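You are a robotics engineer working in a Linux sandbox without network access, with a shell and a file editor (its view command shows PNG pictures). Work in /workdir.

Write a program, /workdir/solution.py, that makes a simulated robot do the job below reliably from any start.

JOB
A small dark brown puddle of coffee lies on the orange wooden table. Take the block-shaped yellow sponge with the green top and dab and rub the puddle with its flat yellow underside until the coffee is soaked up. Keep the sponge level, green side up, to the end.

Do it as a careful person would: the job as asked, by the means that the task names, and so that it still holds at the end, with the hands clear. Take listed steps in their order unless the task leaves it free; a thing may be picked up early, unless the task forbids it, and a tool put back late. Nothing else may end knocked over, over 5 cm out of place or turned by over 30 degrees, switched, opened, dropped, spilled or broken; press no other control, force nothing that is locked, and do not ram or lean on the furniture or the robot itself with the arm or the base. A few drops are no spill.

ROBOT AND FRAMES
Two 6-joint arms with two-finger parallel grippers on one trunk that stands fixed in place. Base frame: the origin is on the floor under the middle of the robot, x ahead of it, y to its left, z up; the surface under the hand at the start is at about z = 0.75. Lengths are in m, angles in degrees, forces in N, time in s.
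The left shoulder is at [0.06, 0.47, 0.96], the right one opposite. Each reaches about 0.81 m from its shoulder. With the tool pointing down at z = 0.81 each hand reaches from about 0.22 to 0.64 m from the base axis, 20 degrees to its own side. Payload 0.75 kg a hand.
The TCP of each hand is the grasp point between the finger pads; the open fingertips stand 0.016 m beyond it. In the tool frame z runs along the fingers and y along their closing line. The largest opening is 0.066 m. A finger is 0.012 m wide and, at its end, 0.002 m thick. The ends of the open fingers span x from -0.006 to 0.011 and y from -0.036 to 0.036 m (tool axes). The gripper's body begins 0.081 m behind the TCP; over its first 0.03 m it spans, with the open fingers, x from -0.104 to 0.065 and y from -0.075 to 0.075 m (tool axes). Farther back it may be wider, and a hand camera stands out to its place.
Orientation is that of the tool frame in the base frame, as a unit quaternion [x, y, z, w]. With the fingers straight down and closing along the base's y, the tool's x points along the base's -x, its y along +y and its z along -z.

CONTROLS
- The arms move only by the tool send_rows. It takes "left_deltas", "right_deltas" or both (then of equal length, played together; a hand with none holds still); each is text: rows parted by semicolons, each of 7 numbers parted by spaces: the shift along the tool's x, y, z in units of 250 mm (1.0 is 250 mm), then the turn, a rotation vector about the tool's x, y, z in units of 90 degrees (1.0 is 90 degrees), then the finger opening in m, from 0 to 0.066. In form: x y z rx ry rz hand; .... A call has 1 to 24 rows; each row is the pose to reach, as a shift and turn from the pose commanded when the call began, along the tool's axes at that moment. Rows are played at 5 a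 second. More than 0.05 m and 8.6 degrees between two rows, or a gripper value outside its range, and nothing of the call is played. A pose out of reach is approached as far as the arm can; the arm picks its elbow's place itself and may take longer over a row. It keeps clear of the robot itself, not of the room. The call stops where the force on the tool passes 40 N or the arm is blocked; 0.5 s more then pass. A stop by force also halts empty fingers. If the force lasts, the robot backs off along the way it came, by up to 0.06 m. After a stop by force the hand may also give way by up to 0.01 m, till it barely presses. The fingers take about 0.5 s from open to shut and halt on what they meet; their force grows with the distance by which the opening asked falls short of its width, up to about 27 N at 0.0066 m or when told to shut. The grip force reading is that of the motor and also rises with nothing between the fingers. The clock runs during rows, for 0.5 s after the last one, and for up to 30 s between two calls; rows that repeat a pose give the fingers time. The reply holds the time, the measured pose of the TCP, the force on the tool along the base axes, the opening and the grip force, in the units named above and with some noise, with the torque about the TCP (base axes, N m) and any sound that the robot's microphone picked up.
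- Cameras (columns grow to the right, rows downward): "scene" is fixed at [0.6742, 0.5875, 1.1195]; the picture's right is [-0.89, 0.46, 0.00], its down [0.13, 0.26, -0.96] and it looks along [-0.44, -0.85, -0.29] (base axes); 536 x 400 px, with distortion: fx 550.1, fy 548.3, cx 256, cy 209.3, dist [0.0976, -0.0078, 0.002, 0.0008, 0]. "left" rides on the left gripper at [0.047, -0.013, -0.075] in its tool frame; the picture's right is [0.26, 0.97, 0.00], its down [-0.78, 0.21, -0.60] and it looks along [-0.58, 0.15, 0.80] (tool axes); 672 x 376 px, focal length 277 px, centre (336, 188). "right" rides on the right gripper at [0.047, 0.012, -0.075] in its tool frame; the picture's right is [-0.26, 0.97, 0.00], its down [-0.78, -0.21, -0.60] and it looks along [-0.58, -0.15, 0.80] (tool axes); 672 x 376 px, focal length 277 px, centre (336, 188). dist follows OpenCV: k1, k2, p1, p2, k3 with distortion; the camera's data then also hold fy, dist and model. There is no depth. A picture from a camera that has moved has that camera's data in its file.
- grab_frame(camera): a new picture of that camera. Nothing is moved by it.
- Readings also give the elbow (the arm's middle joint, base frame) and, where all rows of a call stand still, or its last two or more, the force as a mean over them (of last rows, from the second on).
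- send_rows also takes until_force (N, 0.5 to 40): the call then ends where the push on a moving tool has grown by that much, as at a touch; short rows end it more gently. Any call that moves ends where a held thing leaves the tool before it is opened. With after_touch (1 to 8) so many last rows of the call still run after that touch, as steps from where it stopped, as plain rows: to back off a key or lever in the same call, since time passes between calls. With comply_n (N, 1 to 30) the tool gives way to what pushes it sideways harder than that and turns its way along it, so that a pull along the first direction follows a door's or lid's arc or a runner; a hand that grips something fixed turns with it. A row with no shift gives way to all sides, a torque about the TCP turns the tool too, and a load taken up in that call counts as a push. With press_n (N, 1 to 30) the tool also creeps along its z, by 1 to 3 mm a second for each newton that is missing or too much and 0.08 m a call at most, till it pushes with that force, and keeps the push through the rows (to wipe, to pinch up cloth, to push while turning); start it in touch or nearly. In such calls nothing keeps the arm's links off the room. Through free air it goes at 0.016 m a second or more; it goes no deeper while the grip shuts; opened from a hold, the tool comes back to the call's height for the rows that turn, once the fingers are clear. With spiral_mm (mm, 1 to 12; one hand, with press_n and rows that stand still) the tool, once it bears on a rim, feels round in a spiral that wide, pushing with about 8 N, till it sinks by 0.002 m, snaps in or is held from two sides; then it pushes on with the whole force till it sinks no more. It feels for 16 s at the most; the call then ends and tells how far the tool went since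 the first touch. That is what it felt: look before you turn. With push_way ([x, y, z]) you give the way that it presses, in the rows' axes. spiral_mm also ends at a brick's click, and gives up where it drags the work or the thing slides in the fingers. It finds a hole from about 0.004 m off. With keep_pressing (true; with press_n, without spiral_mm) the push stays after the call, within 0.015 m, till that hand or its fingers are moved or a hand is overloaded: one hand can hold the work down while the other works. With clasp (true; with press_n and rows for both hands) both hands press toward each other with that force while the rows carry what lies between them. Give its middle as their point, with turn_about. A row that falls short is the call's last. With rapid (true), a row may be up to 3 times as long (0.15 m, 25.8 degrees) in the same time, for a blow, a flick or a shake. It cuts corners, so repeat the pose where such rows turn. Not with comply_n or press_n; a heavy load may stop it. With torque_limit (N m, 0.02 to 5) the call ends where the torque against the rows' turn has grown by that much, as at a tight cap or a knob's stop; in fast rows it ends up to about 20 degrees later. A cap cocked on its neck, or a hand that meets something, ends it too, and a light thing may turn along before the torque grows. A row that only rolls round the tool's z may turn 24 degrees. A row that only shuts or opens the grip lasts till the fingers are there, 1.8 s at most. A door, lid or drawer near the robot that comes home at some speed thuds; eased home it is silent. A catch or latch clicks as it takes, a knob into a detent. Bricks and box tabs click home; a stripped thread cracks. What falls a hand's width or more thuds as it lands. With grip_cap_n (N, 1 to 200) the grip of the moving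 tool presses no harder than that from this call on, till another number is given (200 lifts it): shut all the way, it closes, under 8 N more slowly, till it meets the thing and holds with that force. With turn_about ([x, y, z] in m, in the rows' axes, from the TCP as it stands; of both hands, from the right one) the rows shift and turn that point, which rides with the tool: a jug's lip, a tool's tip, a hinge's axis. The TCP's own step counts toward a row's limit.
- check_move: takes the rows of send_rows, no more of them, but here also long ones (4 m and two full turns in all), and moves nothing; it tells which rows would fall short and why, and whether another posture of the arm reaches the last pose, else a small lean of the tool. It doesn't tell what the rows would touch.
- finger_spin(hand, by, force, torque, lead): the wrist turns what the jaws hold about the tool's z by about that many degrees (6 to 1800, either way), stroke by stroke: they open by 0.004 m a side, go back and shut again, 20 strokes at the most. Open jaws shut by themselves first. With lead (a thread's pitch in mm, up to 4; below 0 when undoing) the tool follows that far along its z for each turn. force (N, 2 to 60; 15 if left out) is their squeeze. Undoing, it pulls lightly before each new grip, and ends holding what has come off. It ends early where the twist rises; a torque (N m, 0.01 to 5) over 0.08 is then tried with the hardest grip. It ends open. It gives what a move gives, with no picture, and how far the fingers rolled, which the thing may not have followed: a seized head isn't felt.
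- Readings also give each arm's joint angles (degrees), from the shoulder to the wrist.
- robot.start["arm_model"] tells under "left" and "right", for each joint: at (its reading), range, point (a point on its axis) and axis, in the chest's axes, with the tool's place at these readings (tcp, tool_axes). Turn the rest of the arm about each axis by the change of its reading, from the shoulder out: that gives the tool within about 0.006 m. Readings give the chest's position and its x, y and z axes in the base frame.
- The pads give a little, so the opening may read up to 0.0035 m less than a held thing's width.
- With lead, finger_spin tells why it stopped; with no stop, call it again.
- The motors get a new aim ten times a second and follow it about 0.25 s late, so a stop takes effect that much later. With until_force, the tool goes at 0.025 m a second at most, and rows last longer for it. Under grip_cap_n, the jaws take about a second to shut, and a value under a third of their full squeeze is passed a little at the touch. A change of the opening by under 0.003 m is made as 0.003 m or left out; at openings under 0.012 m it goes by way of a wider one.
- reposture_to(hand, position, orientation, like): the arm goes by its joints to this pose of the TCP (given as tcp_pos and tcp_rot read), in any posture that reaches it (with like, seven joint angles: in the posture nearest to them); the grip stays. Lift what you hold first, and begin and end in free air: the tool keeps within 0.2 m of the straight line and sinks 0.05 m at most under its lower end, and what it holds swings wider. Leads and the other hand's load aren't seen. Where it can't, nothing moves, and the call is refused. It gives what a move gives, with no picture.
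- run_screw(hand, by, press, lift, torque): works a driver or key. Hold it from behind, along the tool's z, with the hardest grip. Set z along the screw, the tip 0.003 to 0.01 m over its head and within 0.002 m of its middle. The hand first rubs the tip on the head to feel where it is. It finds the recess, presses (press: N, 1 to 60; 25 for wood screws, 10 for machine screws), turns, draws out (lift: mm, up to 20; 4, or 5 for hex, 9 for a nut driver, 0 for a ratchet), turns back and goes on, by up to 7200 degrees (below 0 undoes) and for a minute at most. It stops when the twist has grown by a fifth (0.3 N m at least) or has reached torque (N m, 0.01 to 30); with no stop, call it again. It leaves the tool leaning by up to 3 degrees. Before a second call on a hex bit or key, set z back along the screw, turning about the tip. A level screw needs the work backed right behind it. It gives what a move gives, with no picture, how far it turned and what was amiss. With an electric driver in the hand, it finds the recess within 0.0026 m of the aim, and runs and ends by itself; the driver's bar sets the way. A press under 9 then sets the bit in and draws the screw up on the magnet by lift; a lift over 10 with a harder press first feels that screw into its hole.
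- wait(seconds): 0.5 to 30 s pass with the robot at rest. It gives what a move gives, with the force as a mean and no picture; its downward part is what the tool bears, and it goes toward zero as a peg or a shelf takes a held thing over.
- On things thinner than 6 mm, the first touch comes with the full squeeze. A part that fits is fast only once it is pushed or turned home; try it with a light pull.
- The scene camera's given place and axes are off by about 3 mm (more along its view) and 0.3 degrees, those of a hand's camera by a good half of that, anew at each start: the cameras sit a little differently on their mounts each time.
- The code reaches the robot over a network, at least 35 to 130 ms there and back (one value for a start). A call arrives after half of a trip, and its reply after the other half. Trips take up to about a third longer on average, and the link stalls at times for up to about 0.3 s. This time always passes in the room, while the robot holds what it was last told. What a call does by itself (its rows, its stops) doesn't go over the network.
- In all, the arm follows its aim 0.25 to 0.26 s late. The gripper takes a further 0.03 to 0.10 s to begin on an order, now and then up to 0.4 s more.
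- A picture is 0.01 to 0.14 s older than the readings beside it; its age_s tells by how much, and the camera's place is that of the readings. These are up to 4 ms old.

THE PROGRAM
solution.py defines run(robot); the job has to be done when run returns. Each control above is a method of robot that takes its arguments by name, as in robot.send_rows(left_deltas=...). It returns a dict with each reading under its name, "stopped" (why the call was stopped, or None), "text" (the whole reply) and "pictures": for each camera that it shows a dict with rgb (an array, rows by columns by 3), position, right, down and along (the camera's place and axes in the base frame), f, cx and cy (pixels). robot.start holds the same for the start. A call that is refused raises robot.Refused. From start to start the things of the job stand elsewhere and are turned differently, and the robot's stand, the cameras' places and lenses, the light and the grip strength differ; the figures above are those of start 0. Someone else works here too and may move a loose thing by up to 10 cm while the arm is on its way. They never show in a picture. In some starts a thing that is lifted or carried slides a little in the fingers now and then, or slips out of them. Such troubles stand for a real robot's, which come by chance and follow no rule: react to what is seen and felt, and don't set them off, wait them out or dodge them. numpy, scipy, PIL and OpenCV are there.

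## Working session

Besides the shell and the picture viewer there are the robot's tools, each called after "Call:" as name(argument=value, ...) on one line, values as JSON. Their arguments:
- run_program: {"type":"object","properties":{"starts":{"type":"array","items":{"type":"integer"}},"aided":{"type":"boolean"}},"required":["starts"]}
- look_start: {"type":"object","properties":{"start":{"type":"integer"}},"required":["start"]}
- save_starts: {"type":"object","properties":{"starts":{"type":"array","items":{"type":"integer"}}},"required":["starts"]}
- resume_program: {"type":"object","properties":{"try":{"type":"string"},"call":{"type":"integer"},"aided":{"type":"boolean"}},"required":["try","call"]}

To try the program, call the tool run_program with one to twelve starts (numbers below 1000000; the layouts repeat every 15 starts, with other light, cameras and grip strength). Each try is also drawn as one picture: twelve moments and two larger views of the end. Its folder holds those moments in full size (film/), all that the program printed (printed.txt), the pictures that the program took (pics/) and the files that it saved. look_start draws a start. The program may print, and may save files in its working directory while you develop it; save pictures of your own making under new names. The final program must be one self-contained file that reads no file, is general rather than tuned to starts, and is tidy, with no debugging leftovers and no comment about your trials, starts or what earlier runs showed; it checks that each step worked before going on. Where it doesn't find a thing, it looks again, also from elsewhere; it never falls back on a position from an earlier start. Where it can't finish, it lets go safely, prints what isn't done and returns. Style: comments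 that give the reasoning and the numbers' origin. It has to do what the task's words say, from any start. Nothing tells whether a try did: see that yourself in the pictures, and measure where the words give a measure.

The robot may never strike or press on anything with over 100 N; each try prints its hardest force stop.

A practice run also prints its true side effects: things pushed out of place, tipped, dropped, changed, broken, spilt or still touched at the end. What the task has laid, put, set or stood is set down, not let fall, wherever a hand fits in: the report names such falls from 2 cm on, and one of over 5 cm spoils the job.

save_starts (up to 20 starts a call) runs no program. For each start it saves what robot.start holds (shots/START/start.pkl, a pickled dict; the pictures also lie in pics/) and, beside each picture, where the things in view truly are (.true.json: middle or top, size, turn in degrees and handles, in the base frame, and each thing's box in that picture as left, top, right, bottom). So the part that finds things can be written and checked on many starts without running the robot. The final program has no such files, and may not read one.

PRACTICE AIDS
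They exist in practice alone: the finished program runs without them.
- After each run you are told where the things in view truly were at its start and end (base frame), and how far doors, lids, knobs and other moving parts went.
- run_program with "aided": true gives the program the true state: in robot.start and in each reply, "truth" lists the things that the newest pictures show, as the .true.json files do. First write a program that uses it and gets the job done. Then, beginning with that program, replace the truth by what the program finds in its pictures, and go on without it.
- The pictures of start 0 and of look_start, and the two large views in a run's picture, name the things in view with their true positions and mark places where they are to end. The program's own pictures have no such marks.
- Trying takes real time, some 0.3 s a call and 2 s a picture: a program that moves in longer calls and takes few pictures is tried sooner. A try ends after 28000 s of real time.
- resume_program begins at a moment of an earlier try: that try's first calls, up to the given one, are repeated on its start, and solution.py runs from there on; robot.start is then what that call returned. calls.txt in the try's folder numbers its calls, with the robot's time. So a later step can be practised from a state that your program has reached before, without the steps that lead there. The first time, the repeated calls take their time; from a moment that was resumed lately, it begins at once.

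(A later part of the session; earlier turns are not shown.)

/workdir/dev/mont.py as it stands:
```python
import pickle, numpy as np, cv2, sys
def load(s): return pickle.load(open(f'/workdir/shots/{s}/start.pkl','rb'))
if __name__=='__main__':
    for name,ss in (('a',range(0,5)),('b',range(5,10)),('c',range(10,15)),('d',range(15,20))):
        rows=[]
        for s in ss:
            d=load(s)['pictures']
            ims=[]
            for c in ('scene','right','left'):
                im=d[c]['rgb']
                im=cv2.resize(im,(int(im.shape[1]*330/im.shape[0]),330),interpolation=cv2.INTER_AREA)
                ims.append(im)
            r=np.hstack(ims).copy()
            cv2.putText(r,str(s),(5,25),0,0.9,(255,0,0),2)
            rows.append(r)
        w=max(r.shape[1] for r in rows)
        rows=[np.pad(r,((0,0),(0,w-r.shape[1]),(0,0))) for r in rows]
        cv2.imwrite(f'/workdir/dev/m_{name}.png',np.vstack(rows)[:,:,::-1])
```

View /workdir/dev/m_a.png

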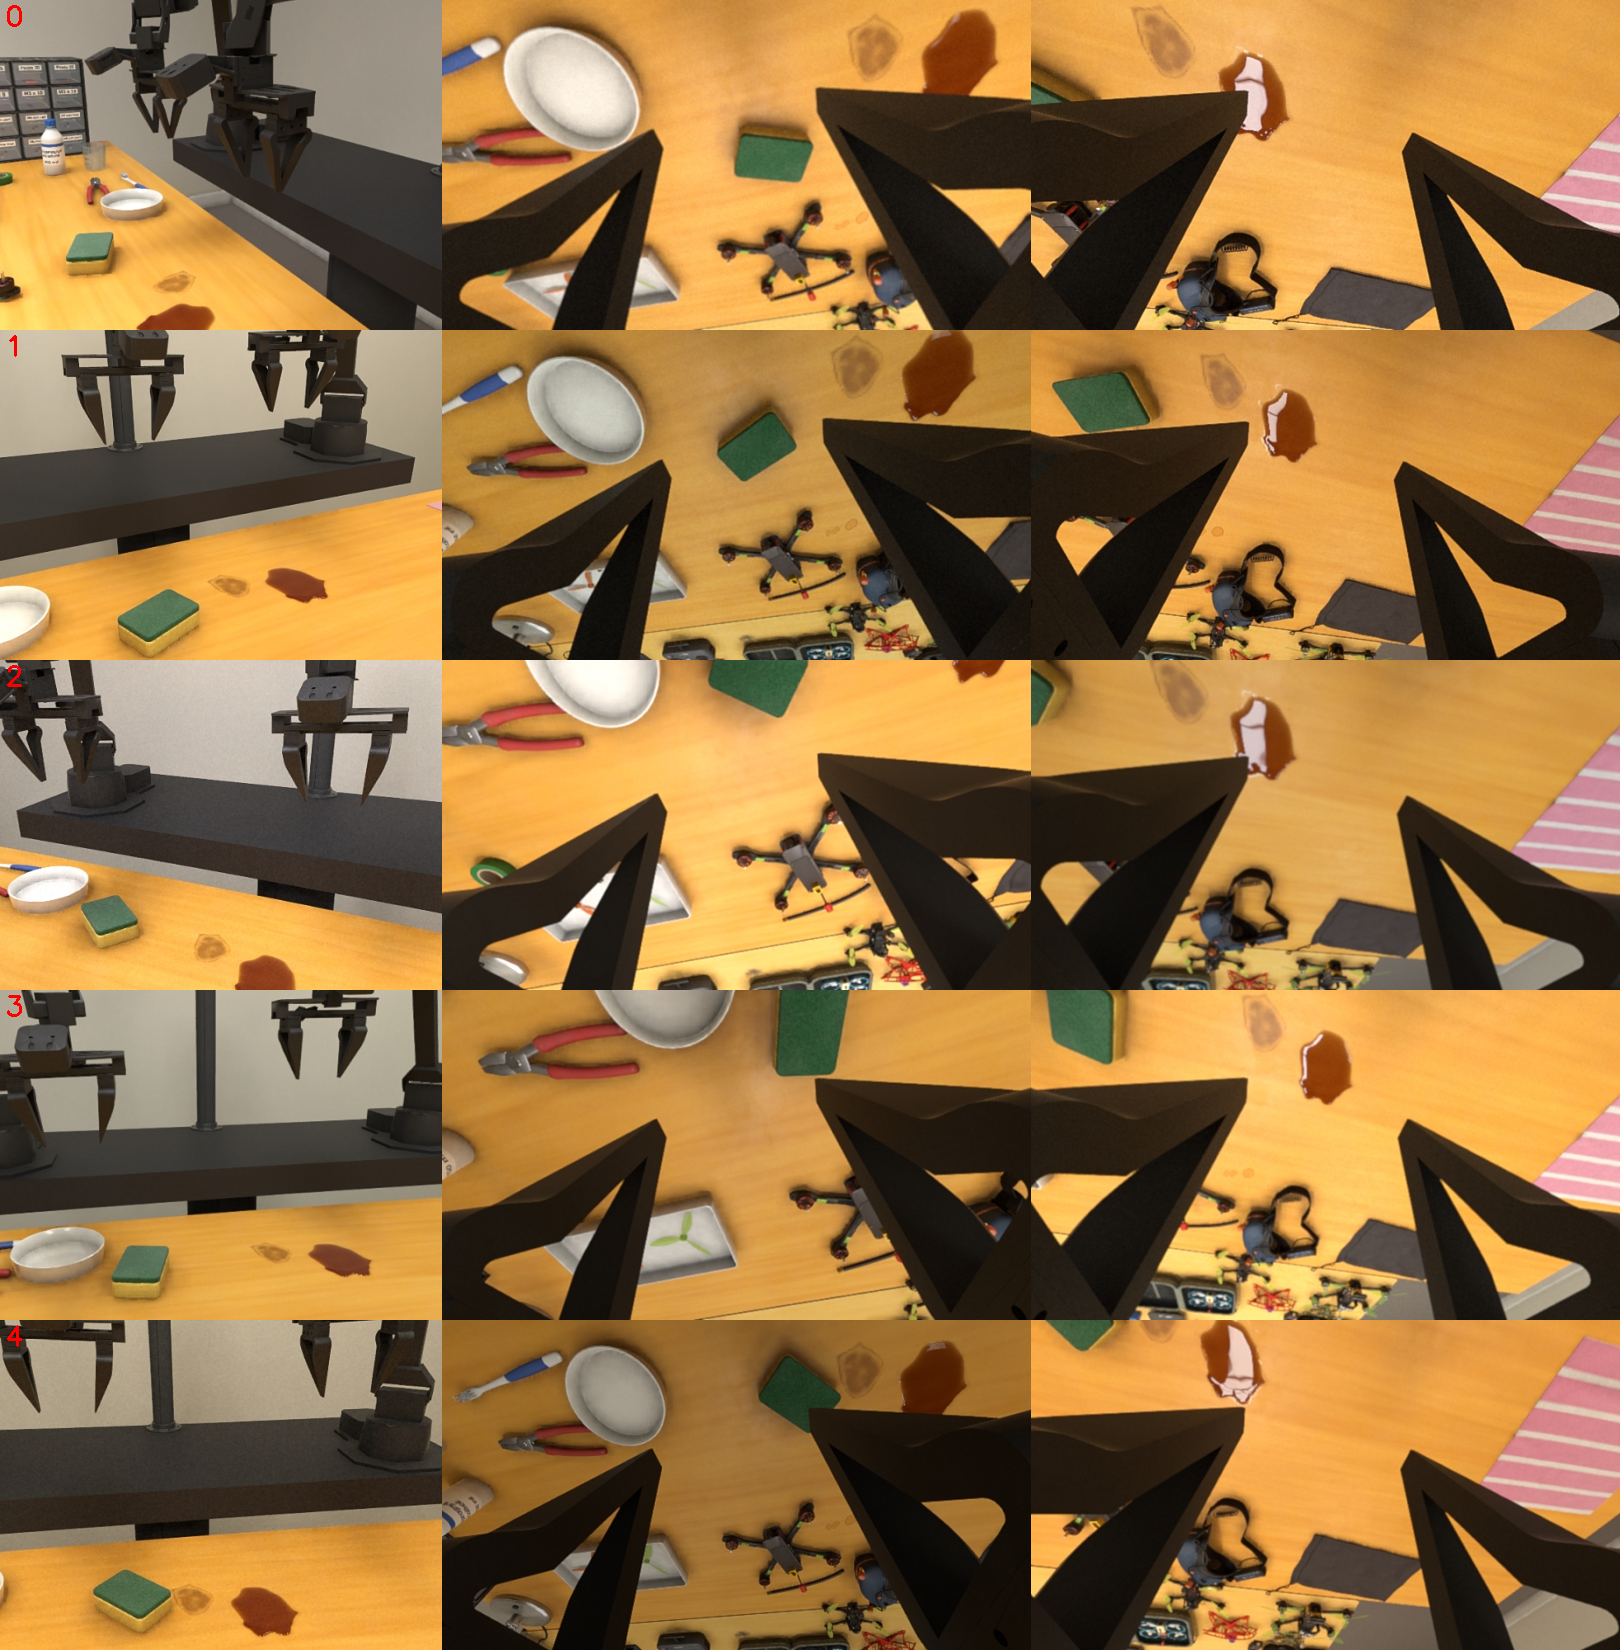

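View /workdir/dev/m_b.png

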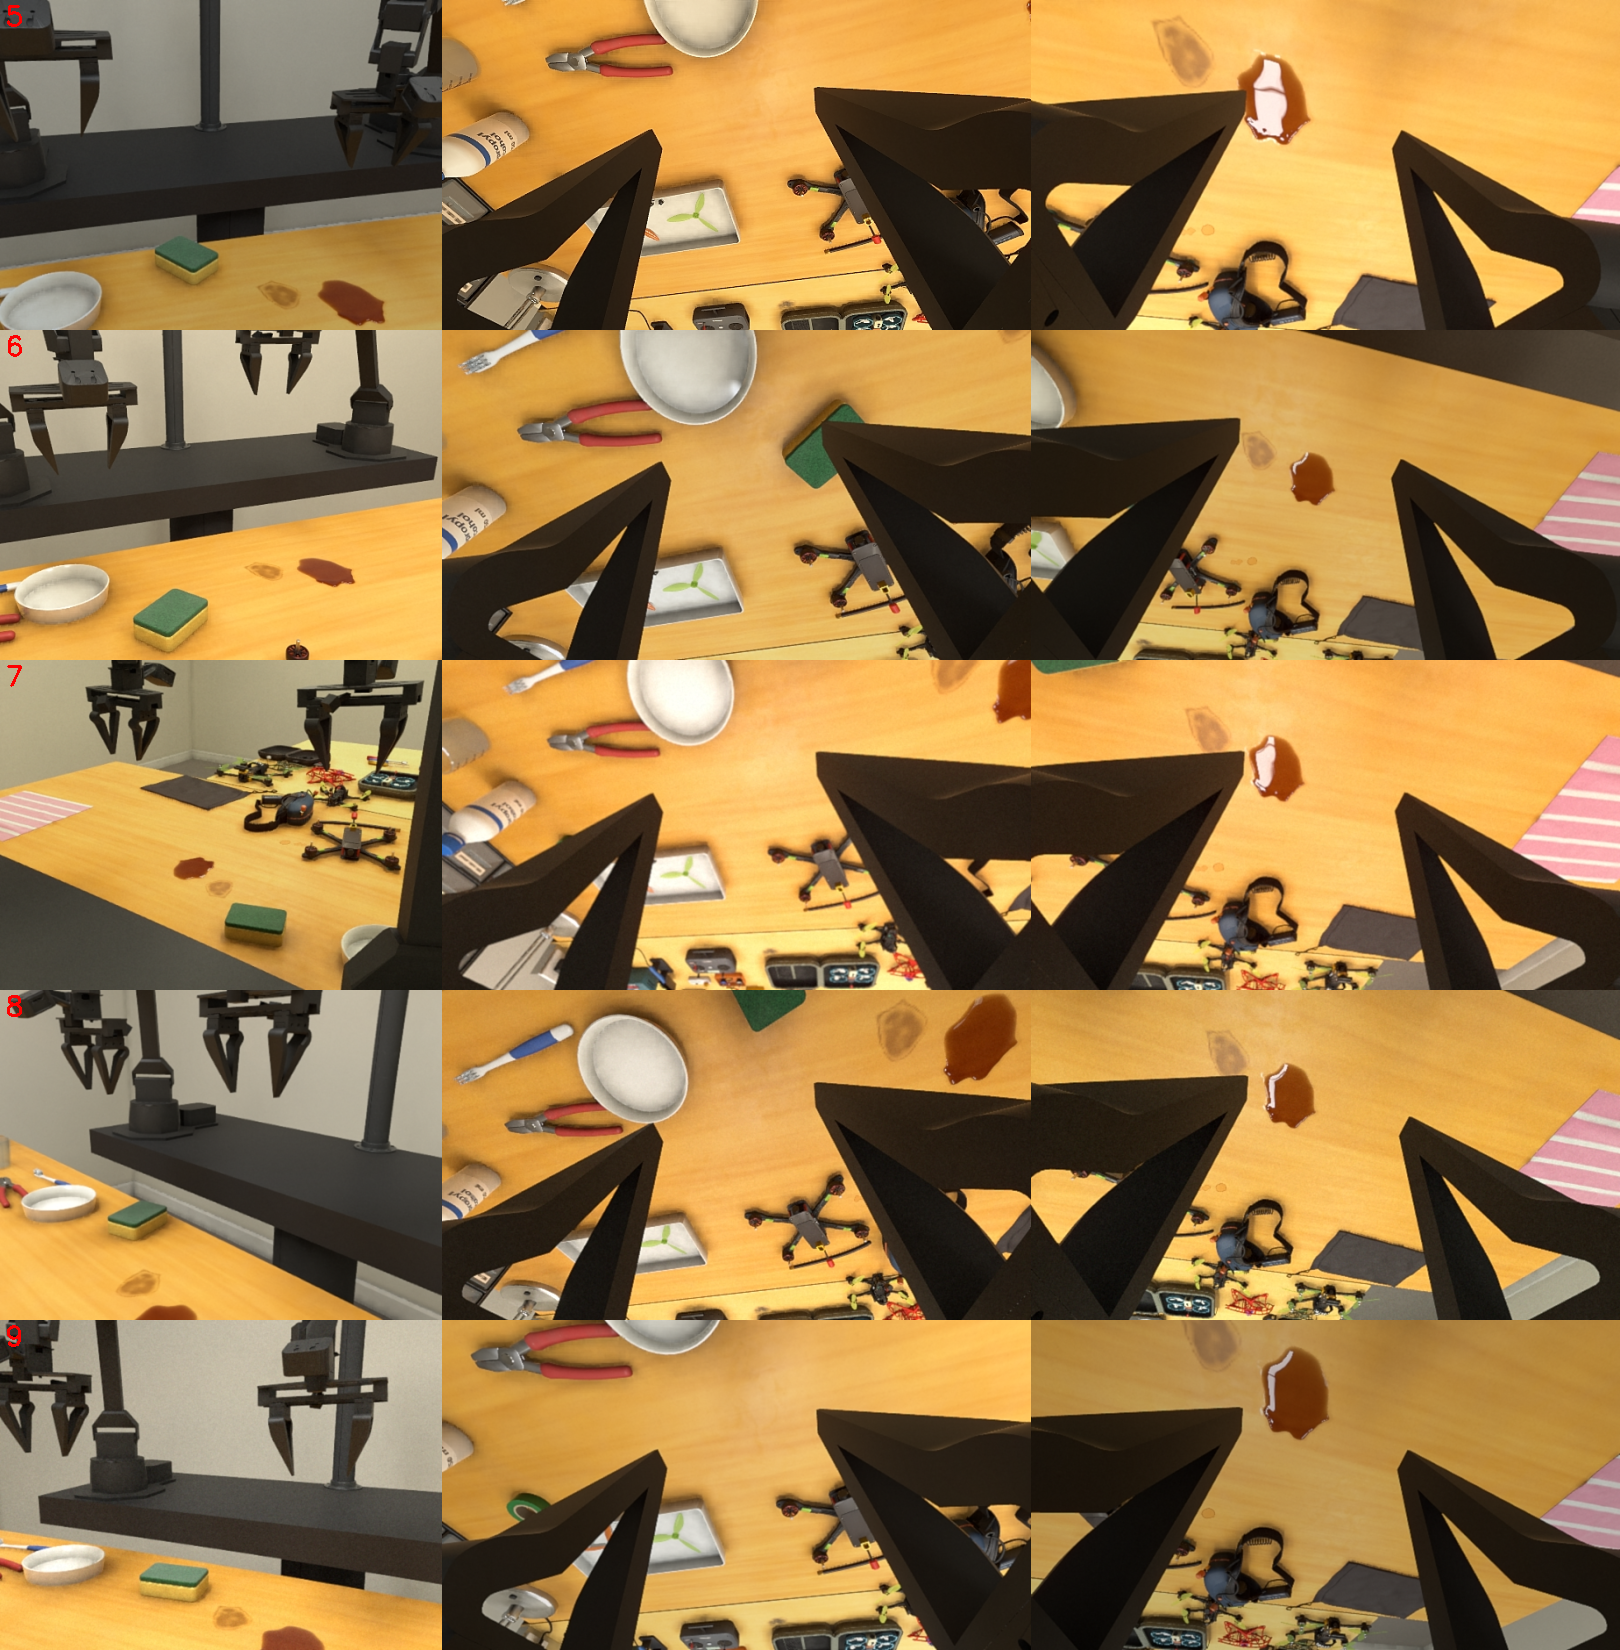

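View /workdir/dev/m_c.png

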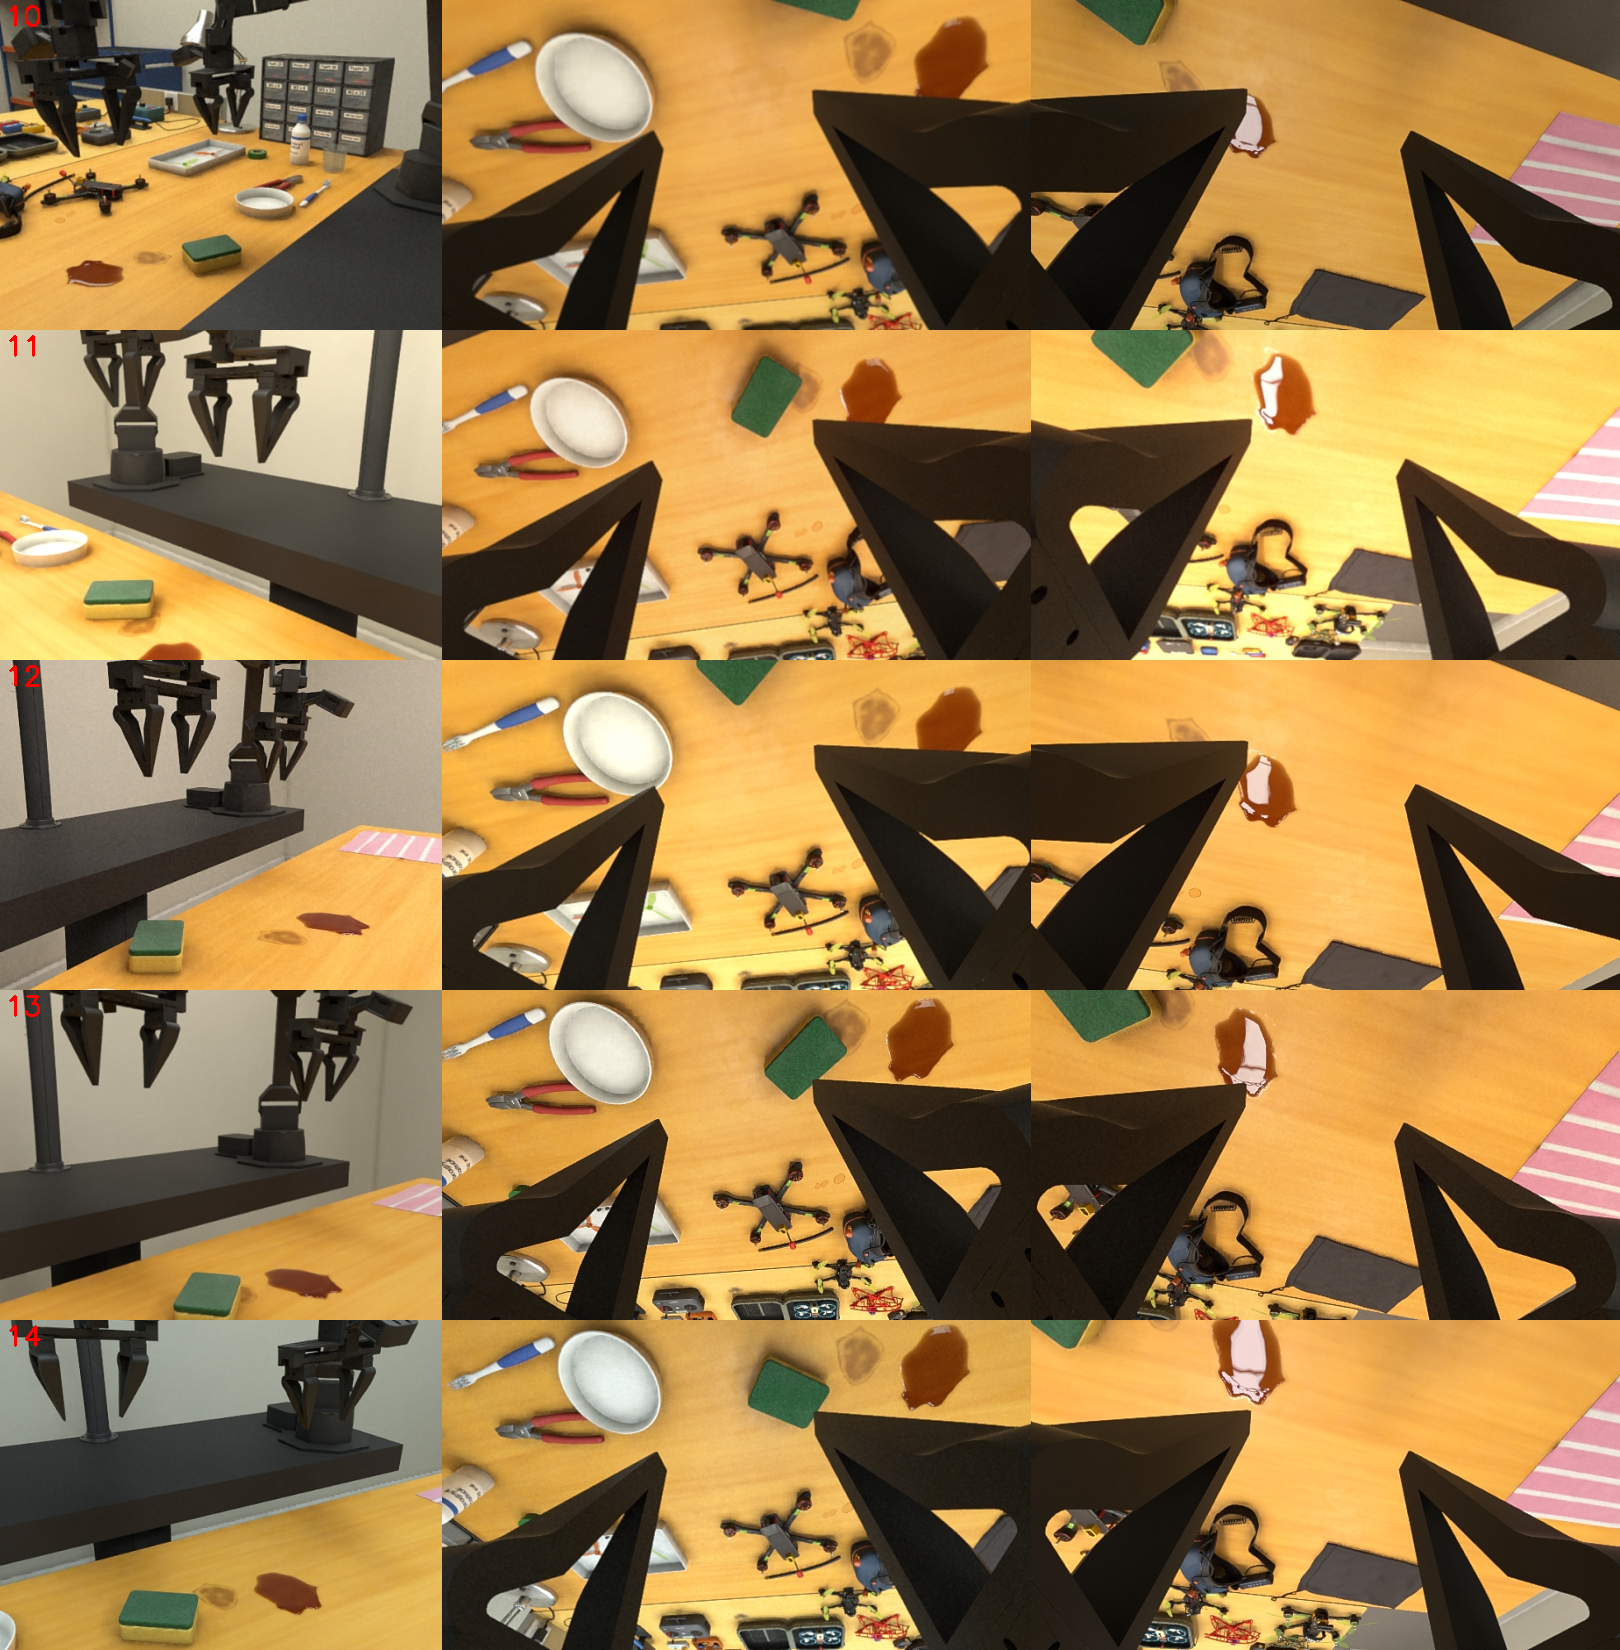

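View /workdir/dev/m_d.png

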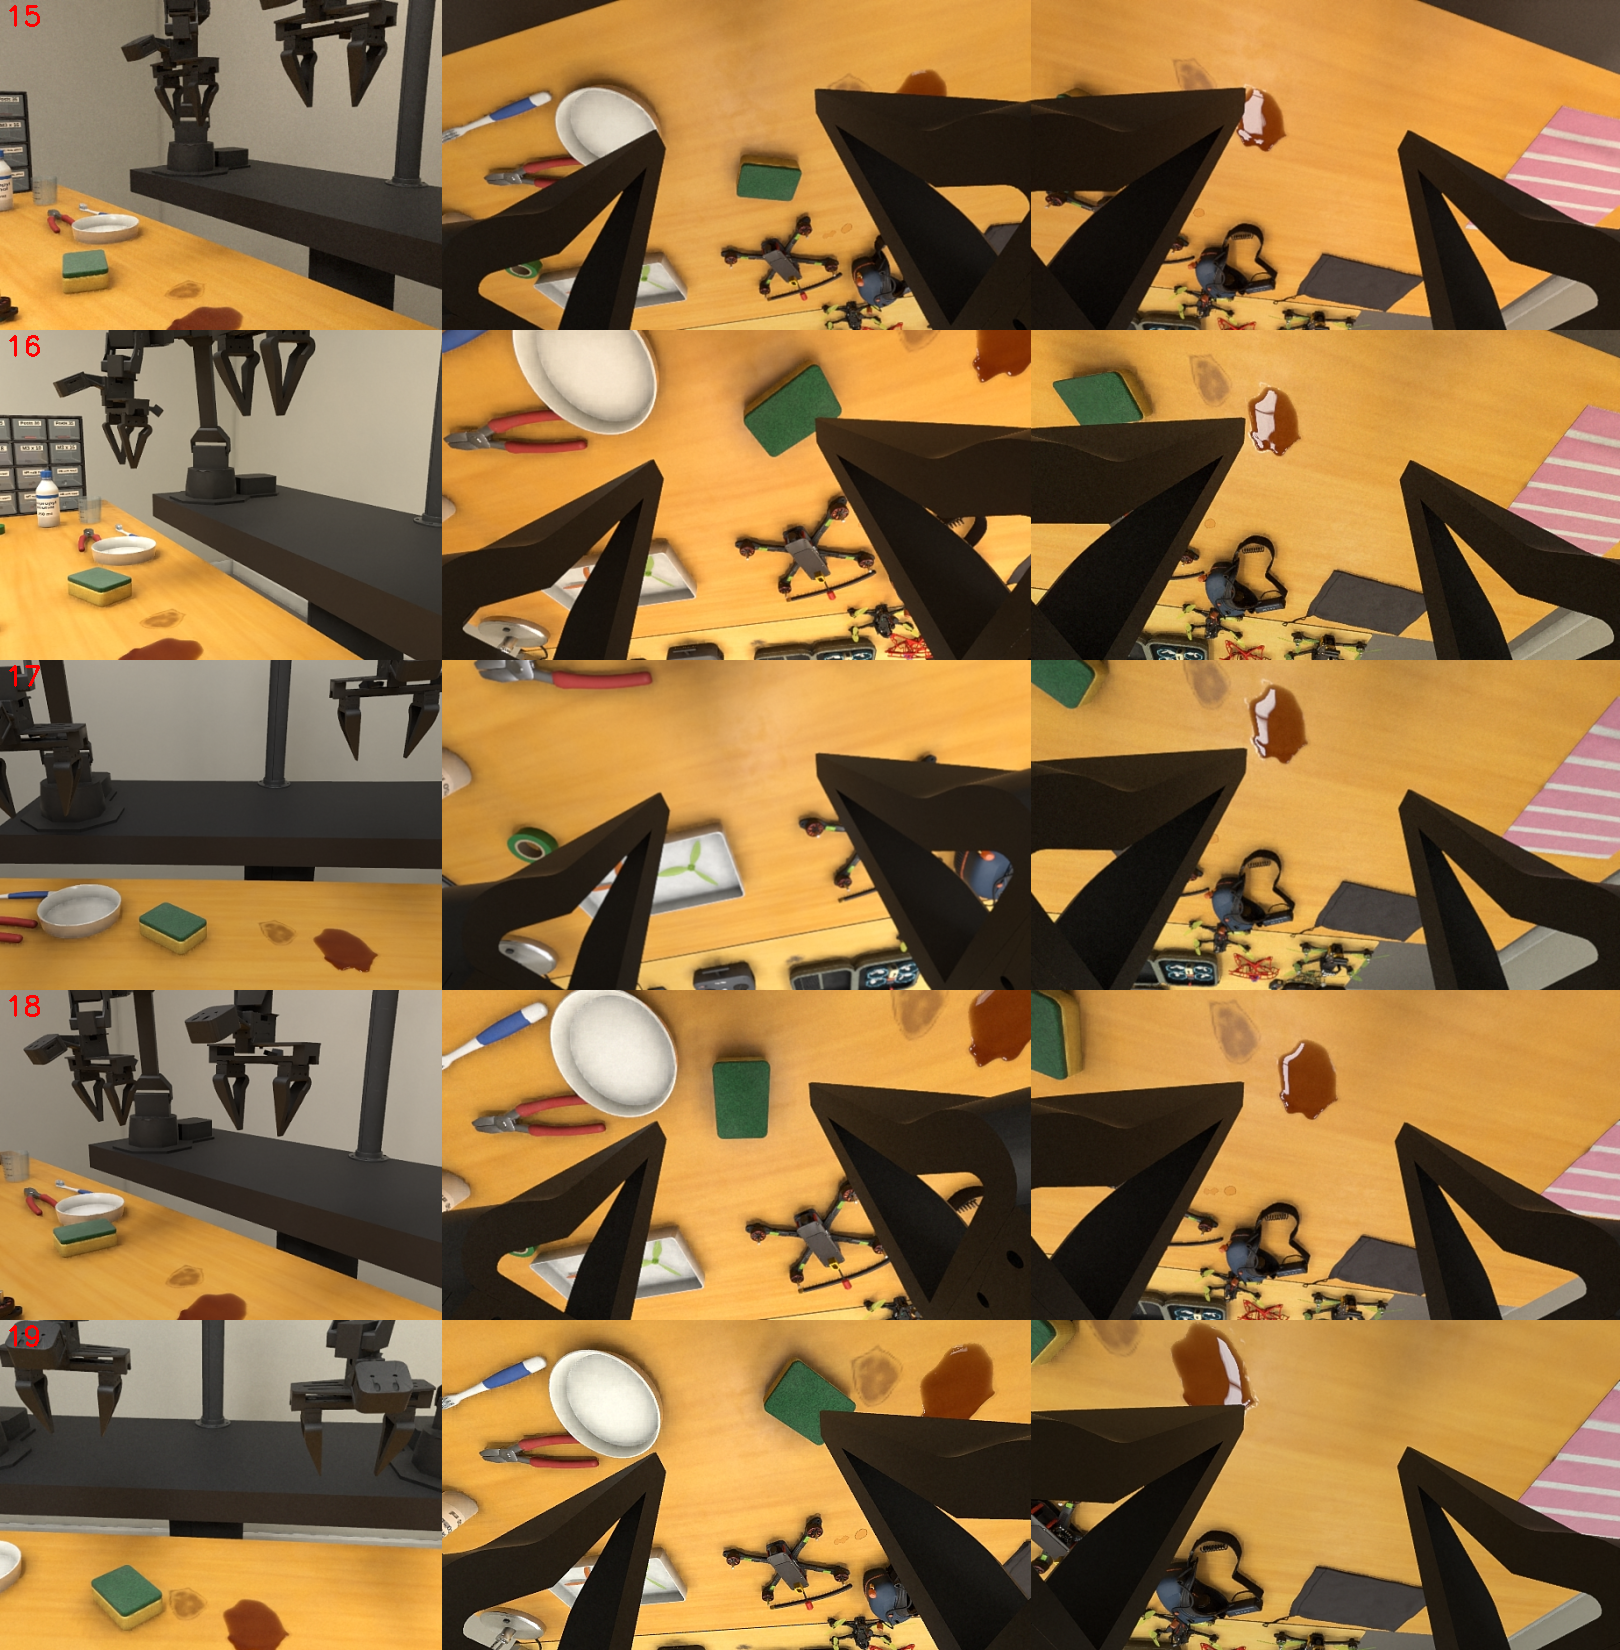

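```bash
cd /workdir; cat > dev/lst.py <<'E'
import json,glob,numpy as np
from mont import load
np.set_printoptions(precision=3,suppress=True,linewidth=200)
for s in range(20):
    d=load(s)
    th={}
    for f in glob.glob(f'/workdir/shots/{s}/pics/*.true.json'):
        for t in json.load(open(f))['things']: th[t['name']]=t
    t=th['sponge']
    c=np.array(t['corners']) if 'corners' in t else None
    e1=c[1]-c[0]; e2=c[2]-c[1]
    print(s,t['centre'],t['top_z'],'e',round(np.linalg.norm(e1[:2]),4),round(np.linalg.norm(e2[:2]),4),'yaw',round(np.degrees(np.arctan2(e1[1],e1[0]))),c[:,2],'dish',th.get('cleaning dish',{}).get('centre'),'L',d['left_tcp_pos'],'R',d['right_tcp_pos'],'cam',d['pictures']['scene']['position'],d['pictures']['scene']['f'],d['pictures']['scene']['rgb'].shape,d['pictures']['scene'].get('model'),d['chest position'])
print(list(th))
E
cd dev; python3 lst.py
```

```text
0 [0.526, -0.132, 0.766] 0.782 e 0.0897 0.0605 yaw 68 [0.767 0.753 0.767 0.779] dish [0.39, -0.33, 0.763] L [0.3861, 0.16, 0.9676] R [0.3886, -0.1532, 0.9662] cam [0.674 0.588 1.119] 550.1 (400, 536, 3) radial [-0.0001, -0.0001, 0.9597]
1 [0.439, -0.136, 0.766] 0.782 e 0.0596 0.0901 yaw 23 [0.779 0.753 0.753 0.767] dish [0.34, -0.33, 0.763] L [0.3315, 0.1256, 1.0258] R [0.3271, -0.135, 1.0028] cam [ 0.924 -0.292  1.141] 550.1 (400, 536, 3) radial [-0.0, 0.0, 0.9599]
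2 [0.394, -0.216, 0.766] 0.782 e 0.09 0.06 yaw 53 [0.767 0.779 0.753 0.753] dish [0.34, -0.38, 0.763] L [0.3385, 0.1042, 1.0005] R [0.4208, -0.2566, 1.0088] cam [0.905 0.177 1.16 ] 550.1 (400, 536, 3) radial [-0.0002, 0.0001, 0.9599]
3 [0.425, -0.207, 0.766] 0.782 e 0.0599 0.0897 yaw 75 [0.753 0.753 0.767 0.753] dish [0.34, -0.33, 0.763] L [0.3439, 0.0838, 1.041] R [0.4285, -0.2834, 0.9702] cam [ 1.019 -0.218  1.097] 550.1 (400, 536, 3) radial [-0.0002, 0.0001, 0.9601]
4 [0.388, -0.082, 0.766] 0.782 e 0.0898 0.0601 yaw 45 [0.753 0.779 0.753 0.753] dish [0.34, -0.33, 0.763] L [0.3632, 0.2085, 1.056] R [0.3239, -0.1416, 1.0374] cam [ 0.92  -0.055  1.175] 550.1 (400, 536, 3) radial [0.0, -0.0001, 0.9602]
5 [0.323, -0.173, 0.766] 0.782 e 0.0899 0.0596 yaw 35 [0.767 0.753 0.767 0.779] dish [0.39, -0.38, 0.763] L [0.4056, 0.0994, 0.9523] R [0.4494, -0.3462, 1.0467] cam [ 0.972 -0.291  1.187] 550.1 (400, 536, 3) radial [-0.0001, -0.0001, 0.9601]
6 [0.526, -0.25, 0.766] 0.782 e 0.0605 0.0899 yaw 34 [0.767 0.753 0.753 0.753] dish [0.39, -0.38, 0.763] L [0.288, 0.0319, 1.0501] R [0.4302, -0.3365, 0.9785] cam [ 1.054 -0.412  1.134] 550.1 (400, 536, 3) radial [-0.0, 0.0001, 0.9599]
7 [0.345, -0.18, 0.766] 0.782 e 0.0607 0.0899 yaw 20 [0.753 0.767 0.779 0.753] dish [0.39, -0.38, 0.763] L [0.3413, 0.0959, 1.0293] R [0.3954, -0.2886, 1.0489] cam [-0.225 -0.5    1.201] 550.1 (400, 536, 3) radial [0.0, 0.0, 0.9599]
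8 [0.327, -0.154, 0.766] 0.782 e 0.0896 0.0592 yaw 16 [0.753 0.753 0.753 0.767] dish [0.39, -0.33, 0.763] L [0.3334, 0.1198, 1.0371] R [0.3727, -0.1896, 1.0099] cam [0.742 0.485 1.101] 550.1 (400, 536, 3) radial [0.0001, -0.0001, 0.9601]
9 [0.335, -0.162, 0.766] 0.782 e 0.0594 0.0897 yaw 7 [0.753 0.753 0.767 0.753] dish [0.34, -0.38, 0.763] L [0.3476, 0.0647, 0.9694] R [0.4242, -0.3226, 0.9859] cam [0.917 0.183 1.051] 550.1 (400, 536, 3) radial [-0.0, 0.0, 0.96]
10 [0.334, -0.107, 0.766] 0.782 e 0.0899 0.0595 yaw 63 [0.753 0.779 0.753 0.753] dish [0.39, -0.38, 0.763] L [0.3317, 0.1245, 1.029] R [0.3702, -0.1944, 0.9907] cam [-0.122  0.479  1.171] 550.1 (400, 536, 3) radial [0.0, 0.0001, 0.96]
11 [0.374, -0.104, 0.766] 0.782 e 0.0601 0.0891 yaw 47 [0.767 0.753 0.753 0.753] dish [0.34, -0.38, 0.763] L [0.34, 0.0995, 1.0121] R [0.3281, -0.1332, 1.0584] cam [0.725 0.421 1.089] 550.1 (400, 536, 3) radial [-0.0001, -0.0001, 0.9601]
12 [0.32, -0.197, 0.766] 0.782 e 0.0594 0.0896 yaw 36 [0.779 0.753 0.753 0.753] dish [0.39, -0.38, 0.763] L [0.3388, 0.1009, 0.9791] R [0.3578, -0.2167, 1.0125] cam [ 0.7   -0.619  1.04 ] 550.1 (400, 536, 3) radial [-0.0003, -0.0, 0.9599]
13 [0.401, -0.058, 0.766] 0.782 e 0.0608 0.09 yaw 36 [0.767 0.753 0.753 0.753] dish [0.34, -0.33, 0.763] L [0.3687, 0.1972, 1.0134] R [0.3318, -0.124, 1.0381] cam [ 0.789 -0.396  1.027] 550.1 (400, 536, 3) radial [0.0001, -0.0, 0.9601]
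14 [0.401, -0.095, 0.766] 0.782 e 0.0899 0.0596 yaw 55 [0.753 0.753 0.753 0.767] dish [0.34, -0.33, 0.763] L [0.3776, 0.1791, 1.0028] R [0.3263, -0.1361, 1.0395] cam [ 0.863 -0.268  1.157] 550.1 (400, 536, 3) radial [0.0001, 0.0002, 0.9599]
15 [0.526, -0.132, 0.766] 0.782 e 0.0897 0.0605 yaw 68 [0.767 0.753 0.767 0.779] dish [0.39, -0.33, 0.763] L [0.3171, 0.158, 1.0381] R [0.3243, -0.1413, 0.9989] cam [0.819 0.52  1.032] 550.1 (400, 536, 3) radial [0.0002, 0.0, 0.9599]
16 [0.439, -0.136, 0.766] 0.782 e 0.0596 0.0901 yaw 23 [0.779 0.753 0.753 0.767] dish [0.34, -0.33, 0.763] L [0.3198, 0.1532, 1.0602] R [0.3739, -0.1864, 0.9763] cam [0.604 0.596 1.039] 550.1 (400, 536, 3) radial [-0.0, -0.0, 0.9599]
17 [0.394, -0.216, 0.766] 0.782 e 0.09 0.06 yaw 53 [0.767 0.779 0.753 0.753] dish [0.34, -0.38, 0.763] L [0.3433, 0.088, 1.0445] R [0.462, -0.3768, 0.9917] cam [ 1.016 -0.136  1.177] 550.1 (400, 536, 3) radial [0.0001, -0.0, 0.96]
18 [0.425, -0.207, 0.766] 0.782 e 0.0599 0.0897 yaw 75 [0.753 0.753 0.767 0.753] dish [0.34, -0.33, 0.763] L [0.3381, 0.1052, 0.9973] R [0.3721, -0.1911, 0.9743] cam [0.798 0.467 1.09 ] 550.1 (400, 536, 3) radial [-0.0001, -0.0002, 0.9601]
19 [0.388, -0.082, 0.766] 0.782 e 0.0898 0.0601 yaw 45 [0.753 0.779 0.753 0.753] dish [0.34, -0.33, 0.763] L [0.3635, 0.2073, 0.971] R [0.323, -0.1431, 1.0021] cam [0.903 0.079 1.191] 550.1 (400, 536, 3) radial [0.0, -0.0, 0.9599]
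['sponge', 'cleaning dish', 'front right bare motor', 'third head strap link', 'fourth head strap link', 'second head strap link', 'pliers', 'toothbrush', 'spiral cable wrap', 'front left bare motor', 'fifth head strap link', 'first head strap link']
```

Call:
look_start(start=7)

```text
clock: 0.0
left_tcp_pos: [0.3413, 0.0959, 1.0293]
left_tcp_rot: [0.0, 1.0, 0.005, -0.004]
left_ft_force: [0.0, 0.5, -0.3]
left_moment: [0.03, 0.0, -0.02]
left_width: 0.0659
left_grasp_force: 0.1
left_joint angles: [53.1, 22.8, 0.0, 64.2, 0.0, 93.8, 53.0]
left_elbow: [0.1627, 0.3332, 1.2141]
right_tcp_pos: [0.3954, -0.2886, 1.0489]
right_tcp_rot: [-0.001, 1.0, -0.002, -0.004]
right_ft_force: [-0.4, -0.5, 0.9]
right_moment: [-0.02, 0.0, 0.03]
right_width: 0.0659
right_grasp_force: 0.0
right_joint angles: [28.4, 4.6, 0.0, 86.4, 0.1, 89.5, 28.2]
right_elbow: [0.1329, -0.4301, 1.2539]
chest position: [0.0, 0.0, 0.9599]
chest axes: [[1.0, -0.0004, 0.0], [0.0004, 1.0, 0.0], [0.0, 0.0, 1.0]]
pictures: runs/002_start7/pics/000_scene.png, runs/002_start7/pics/000_right.png, runs/002_start7/pics/000_left.png
```

View /workdir/runs/002_start7/pics/000_scene.png

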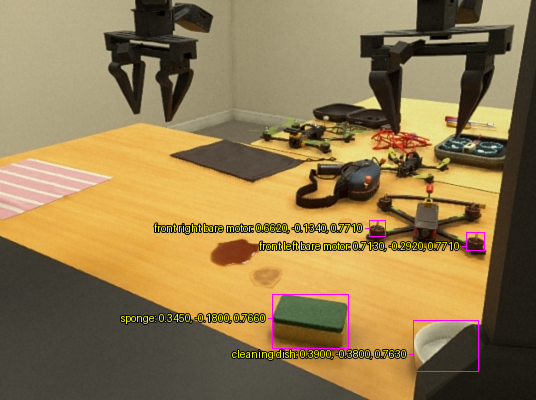

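```bash
cd /workdir/dev; cat > rect.py <<'E'
import numpy as np, cv2
from mont import load
def project(p,P):
    d=P-p['position']
    x=d@p['right']; y=d@p['down']; z=d@p['along']
    z=np.where(z>1e-3,z,1e-3)
    x=x/z;y=y/z
    if 'dist' in p:
        k1,k2,p1,p2,k3=p['dist']; r2=np.minimum(x*x+y*y,4)
        g=1+k1*r2+k2*r2**2+k3*r2**3
        x,y=x*g+2*p1*x*y+p2*(r2+2*x*x), y*g+p1*(r2+2*y*y)+2*p2*x*y
    return p['f']*x+p['cx'],p.get('fy',p['f'])*y+p['cy']
def top(p,z=0.75,res=0.0015,x0=0.2,x1=0.75,y0=-0.45,y1=0.3):
    xs=np.arange(x1,x0,-res); ys=np.arange(y1,y0,-res)
    X,Y=np.meshgrid(xs,ys,indexing='ij')
    u,v=project(p,np.stack([X,Y,np.full_like(X,z)],-1))
    im=cv2.remap(p['rgb'],u.astype('f4'),v.astype('f4'),cv2.INTER_LINEAR)
    for x in np.arange(0.2,0.75,0.1): cv2.line(im,(0,int((x1-x)/res)),(im.shape[1],int((x1-x)/res)),(0,0,255),1)
    for y in np.arange(-0.4,0.3,0.1): cv2.line(im,(int((y1-y)/res),0),(int((y1-y)/res),im.shape[0]),(0,0,255) if abs(y)>0.01 else (255,0,0),1)
    return im
if __name__=='__main__':
    rows=[]
    for s in (0,1,4,7,10):
        d=load(s)['pictures']
        rows.append(np.hstack([top(d[c]) for c in ('scene','right','left')]))
    cv2.imwrite('t.png',np.vstack(rows)[:,:,::-1])
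    for s in range(20):
        p=load(s)['pictures']['scene']; print(s,p['f'],p['fy'],p['cx'],p['cy'],p['dist'])
E
python3 rect.py
```

```text
0 550.1 548.3 256.0 209.3 [ 0.0976 -0.0078  0.002   0.0008  0.    ]
1 550.1 548.3 256.0 209.3 [ 0.0976 -0.0078  0.002   0.0008  0.    ]
2 550.1 548.3 256.0 209.3 [ 0.0976 -0.0078  0.002   0.0008  0.    ]
3 550.1 548.3 256.0 209.3 [ 0.0976 -0.0078  0.002   0.0008  0.    ]
4 550.1 548.3 256.0 209.3 [ 0.0976 -0.0078  0.002   0.0008  0.    ]
5 550.1 548.3 256.0 209.3 [ 0.0976 -0.0078  0.002   0.0008  0.    ]
6 550.1 548.3 256.0 209.3 [ 0.0976 -0.0078  0.002   0.0008  0.    ]
7 550.1 548.3 256.0 209.3 [ 0.0976 -0.0078  0.002   0.0008  0.    ]
8 550.1 548.3 256.0 209.3 [ 0.0976 -0.0078  0.002   0.0008  0.    ]
9 550.1 548.3 256.0 209.3 [ 0.0976 -0.0078  0.002   0.0008  0.    ]
10 550.1 548.3 256.0 209.3 [ 0.0976 -0.0078  0.002   0.0008  0.    ]
11 550.1 548.3 256.0 209.3 [ 0.0976 -0.0078  0.002   0.0008  0.    ]
12 550.1 548.3 256.0 209.3 [ 0.0976 -0.0078  0.002   0.0008  0.    ]
13 550.1 548.3 256.0 209.3 [ 0.0976 -0.0078  0.002   0.0008  0.    ]
14 550.1 548.3 256.0 209.3 [ 0.0976 -0.0078  0.002   0.0008  0.    ]
15 550.1 548.3 256.0 209.3 [ 0.0976 -0.0078  0.002   0.0008  0.    ]
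16 550.1 548.3 256.0 209.3 [ 0.0976 -0.0078  0.002   0.0008  0.    ]
17 550.1 548.3 256.0 209.3 [ 0.0976 -0.0078  0.002   0.0008  0.    ]
18 550.1 548.3 256.0 209.3 [ 0.0976 -0.0078  0.002   0.0008  0.    ]
19 550.1 548.3 256.0 209.3 [ 0.0976 -0.0078  0.002   0.0008  0.    ]
```

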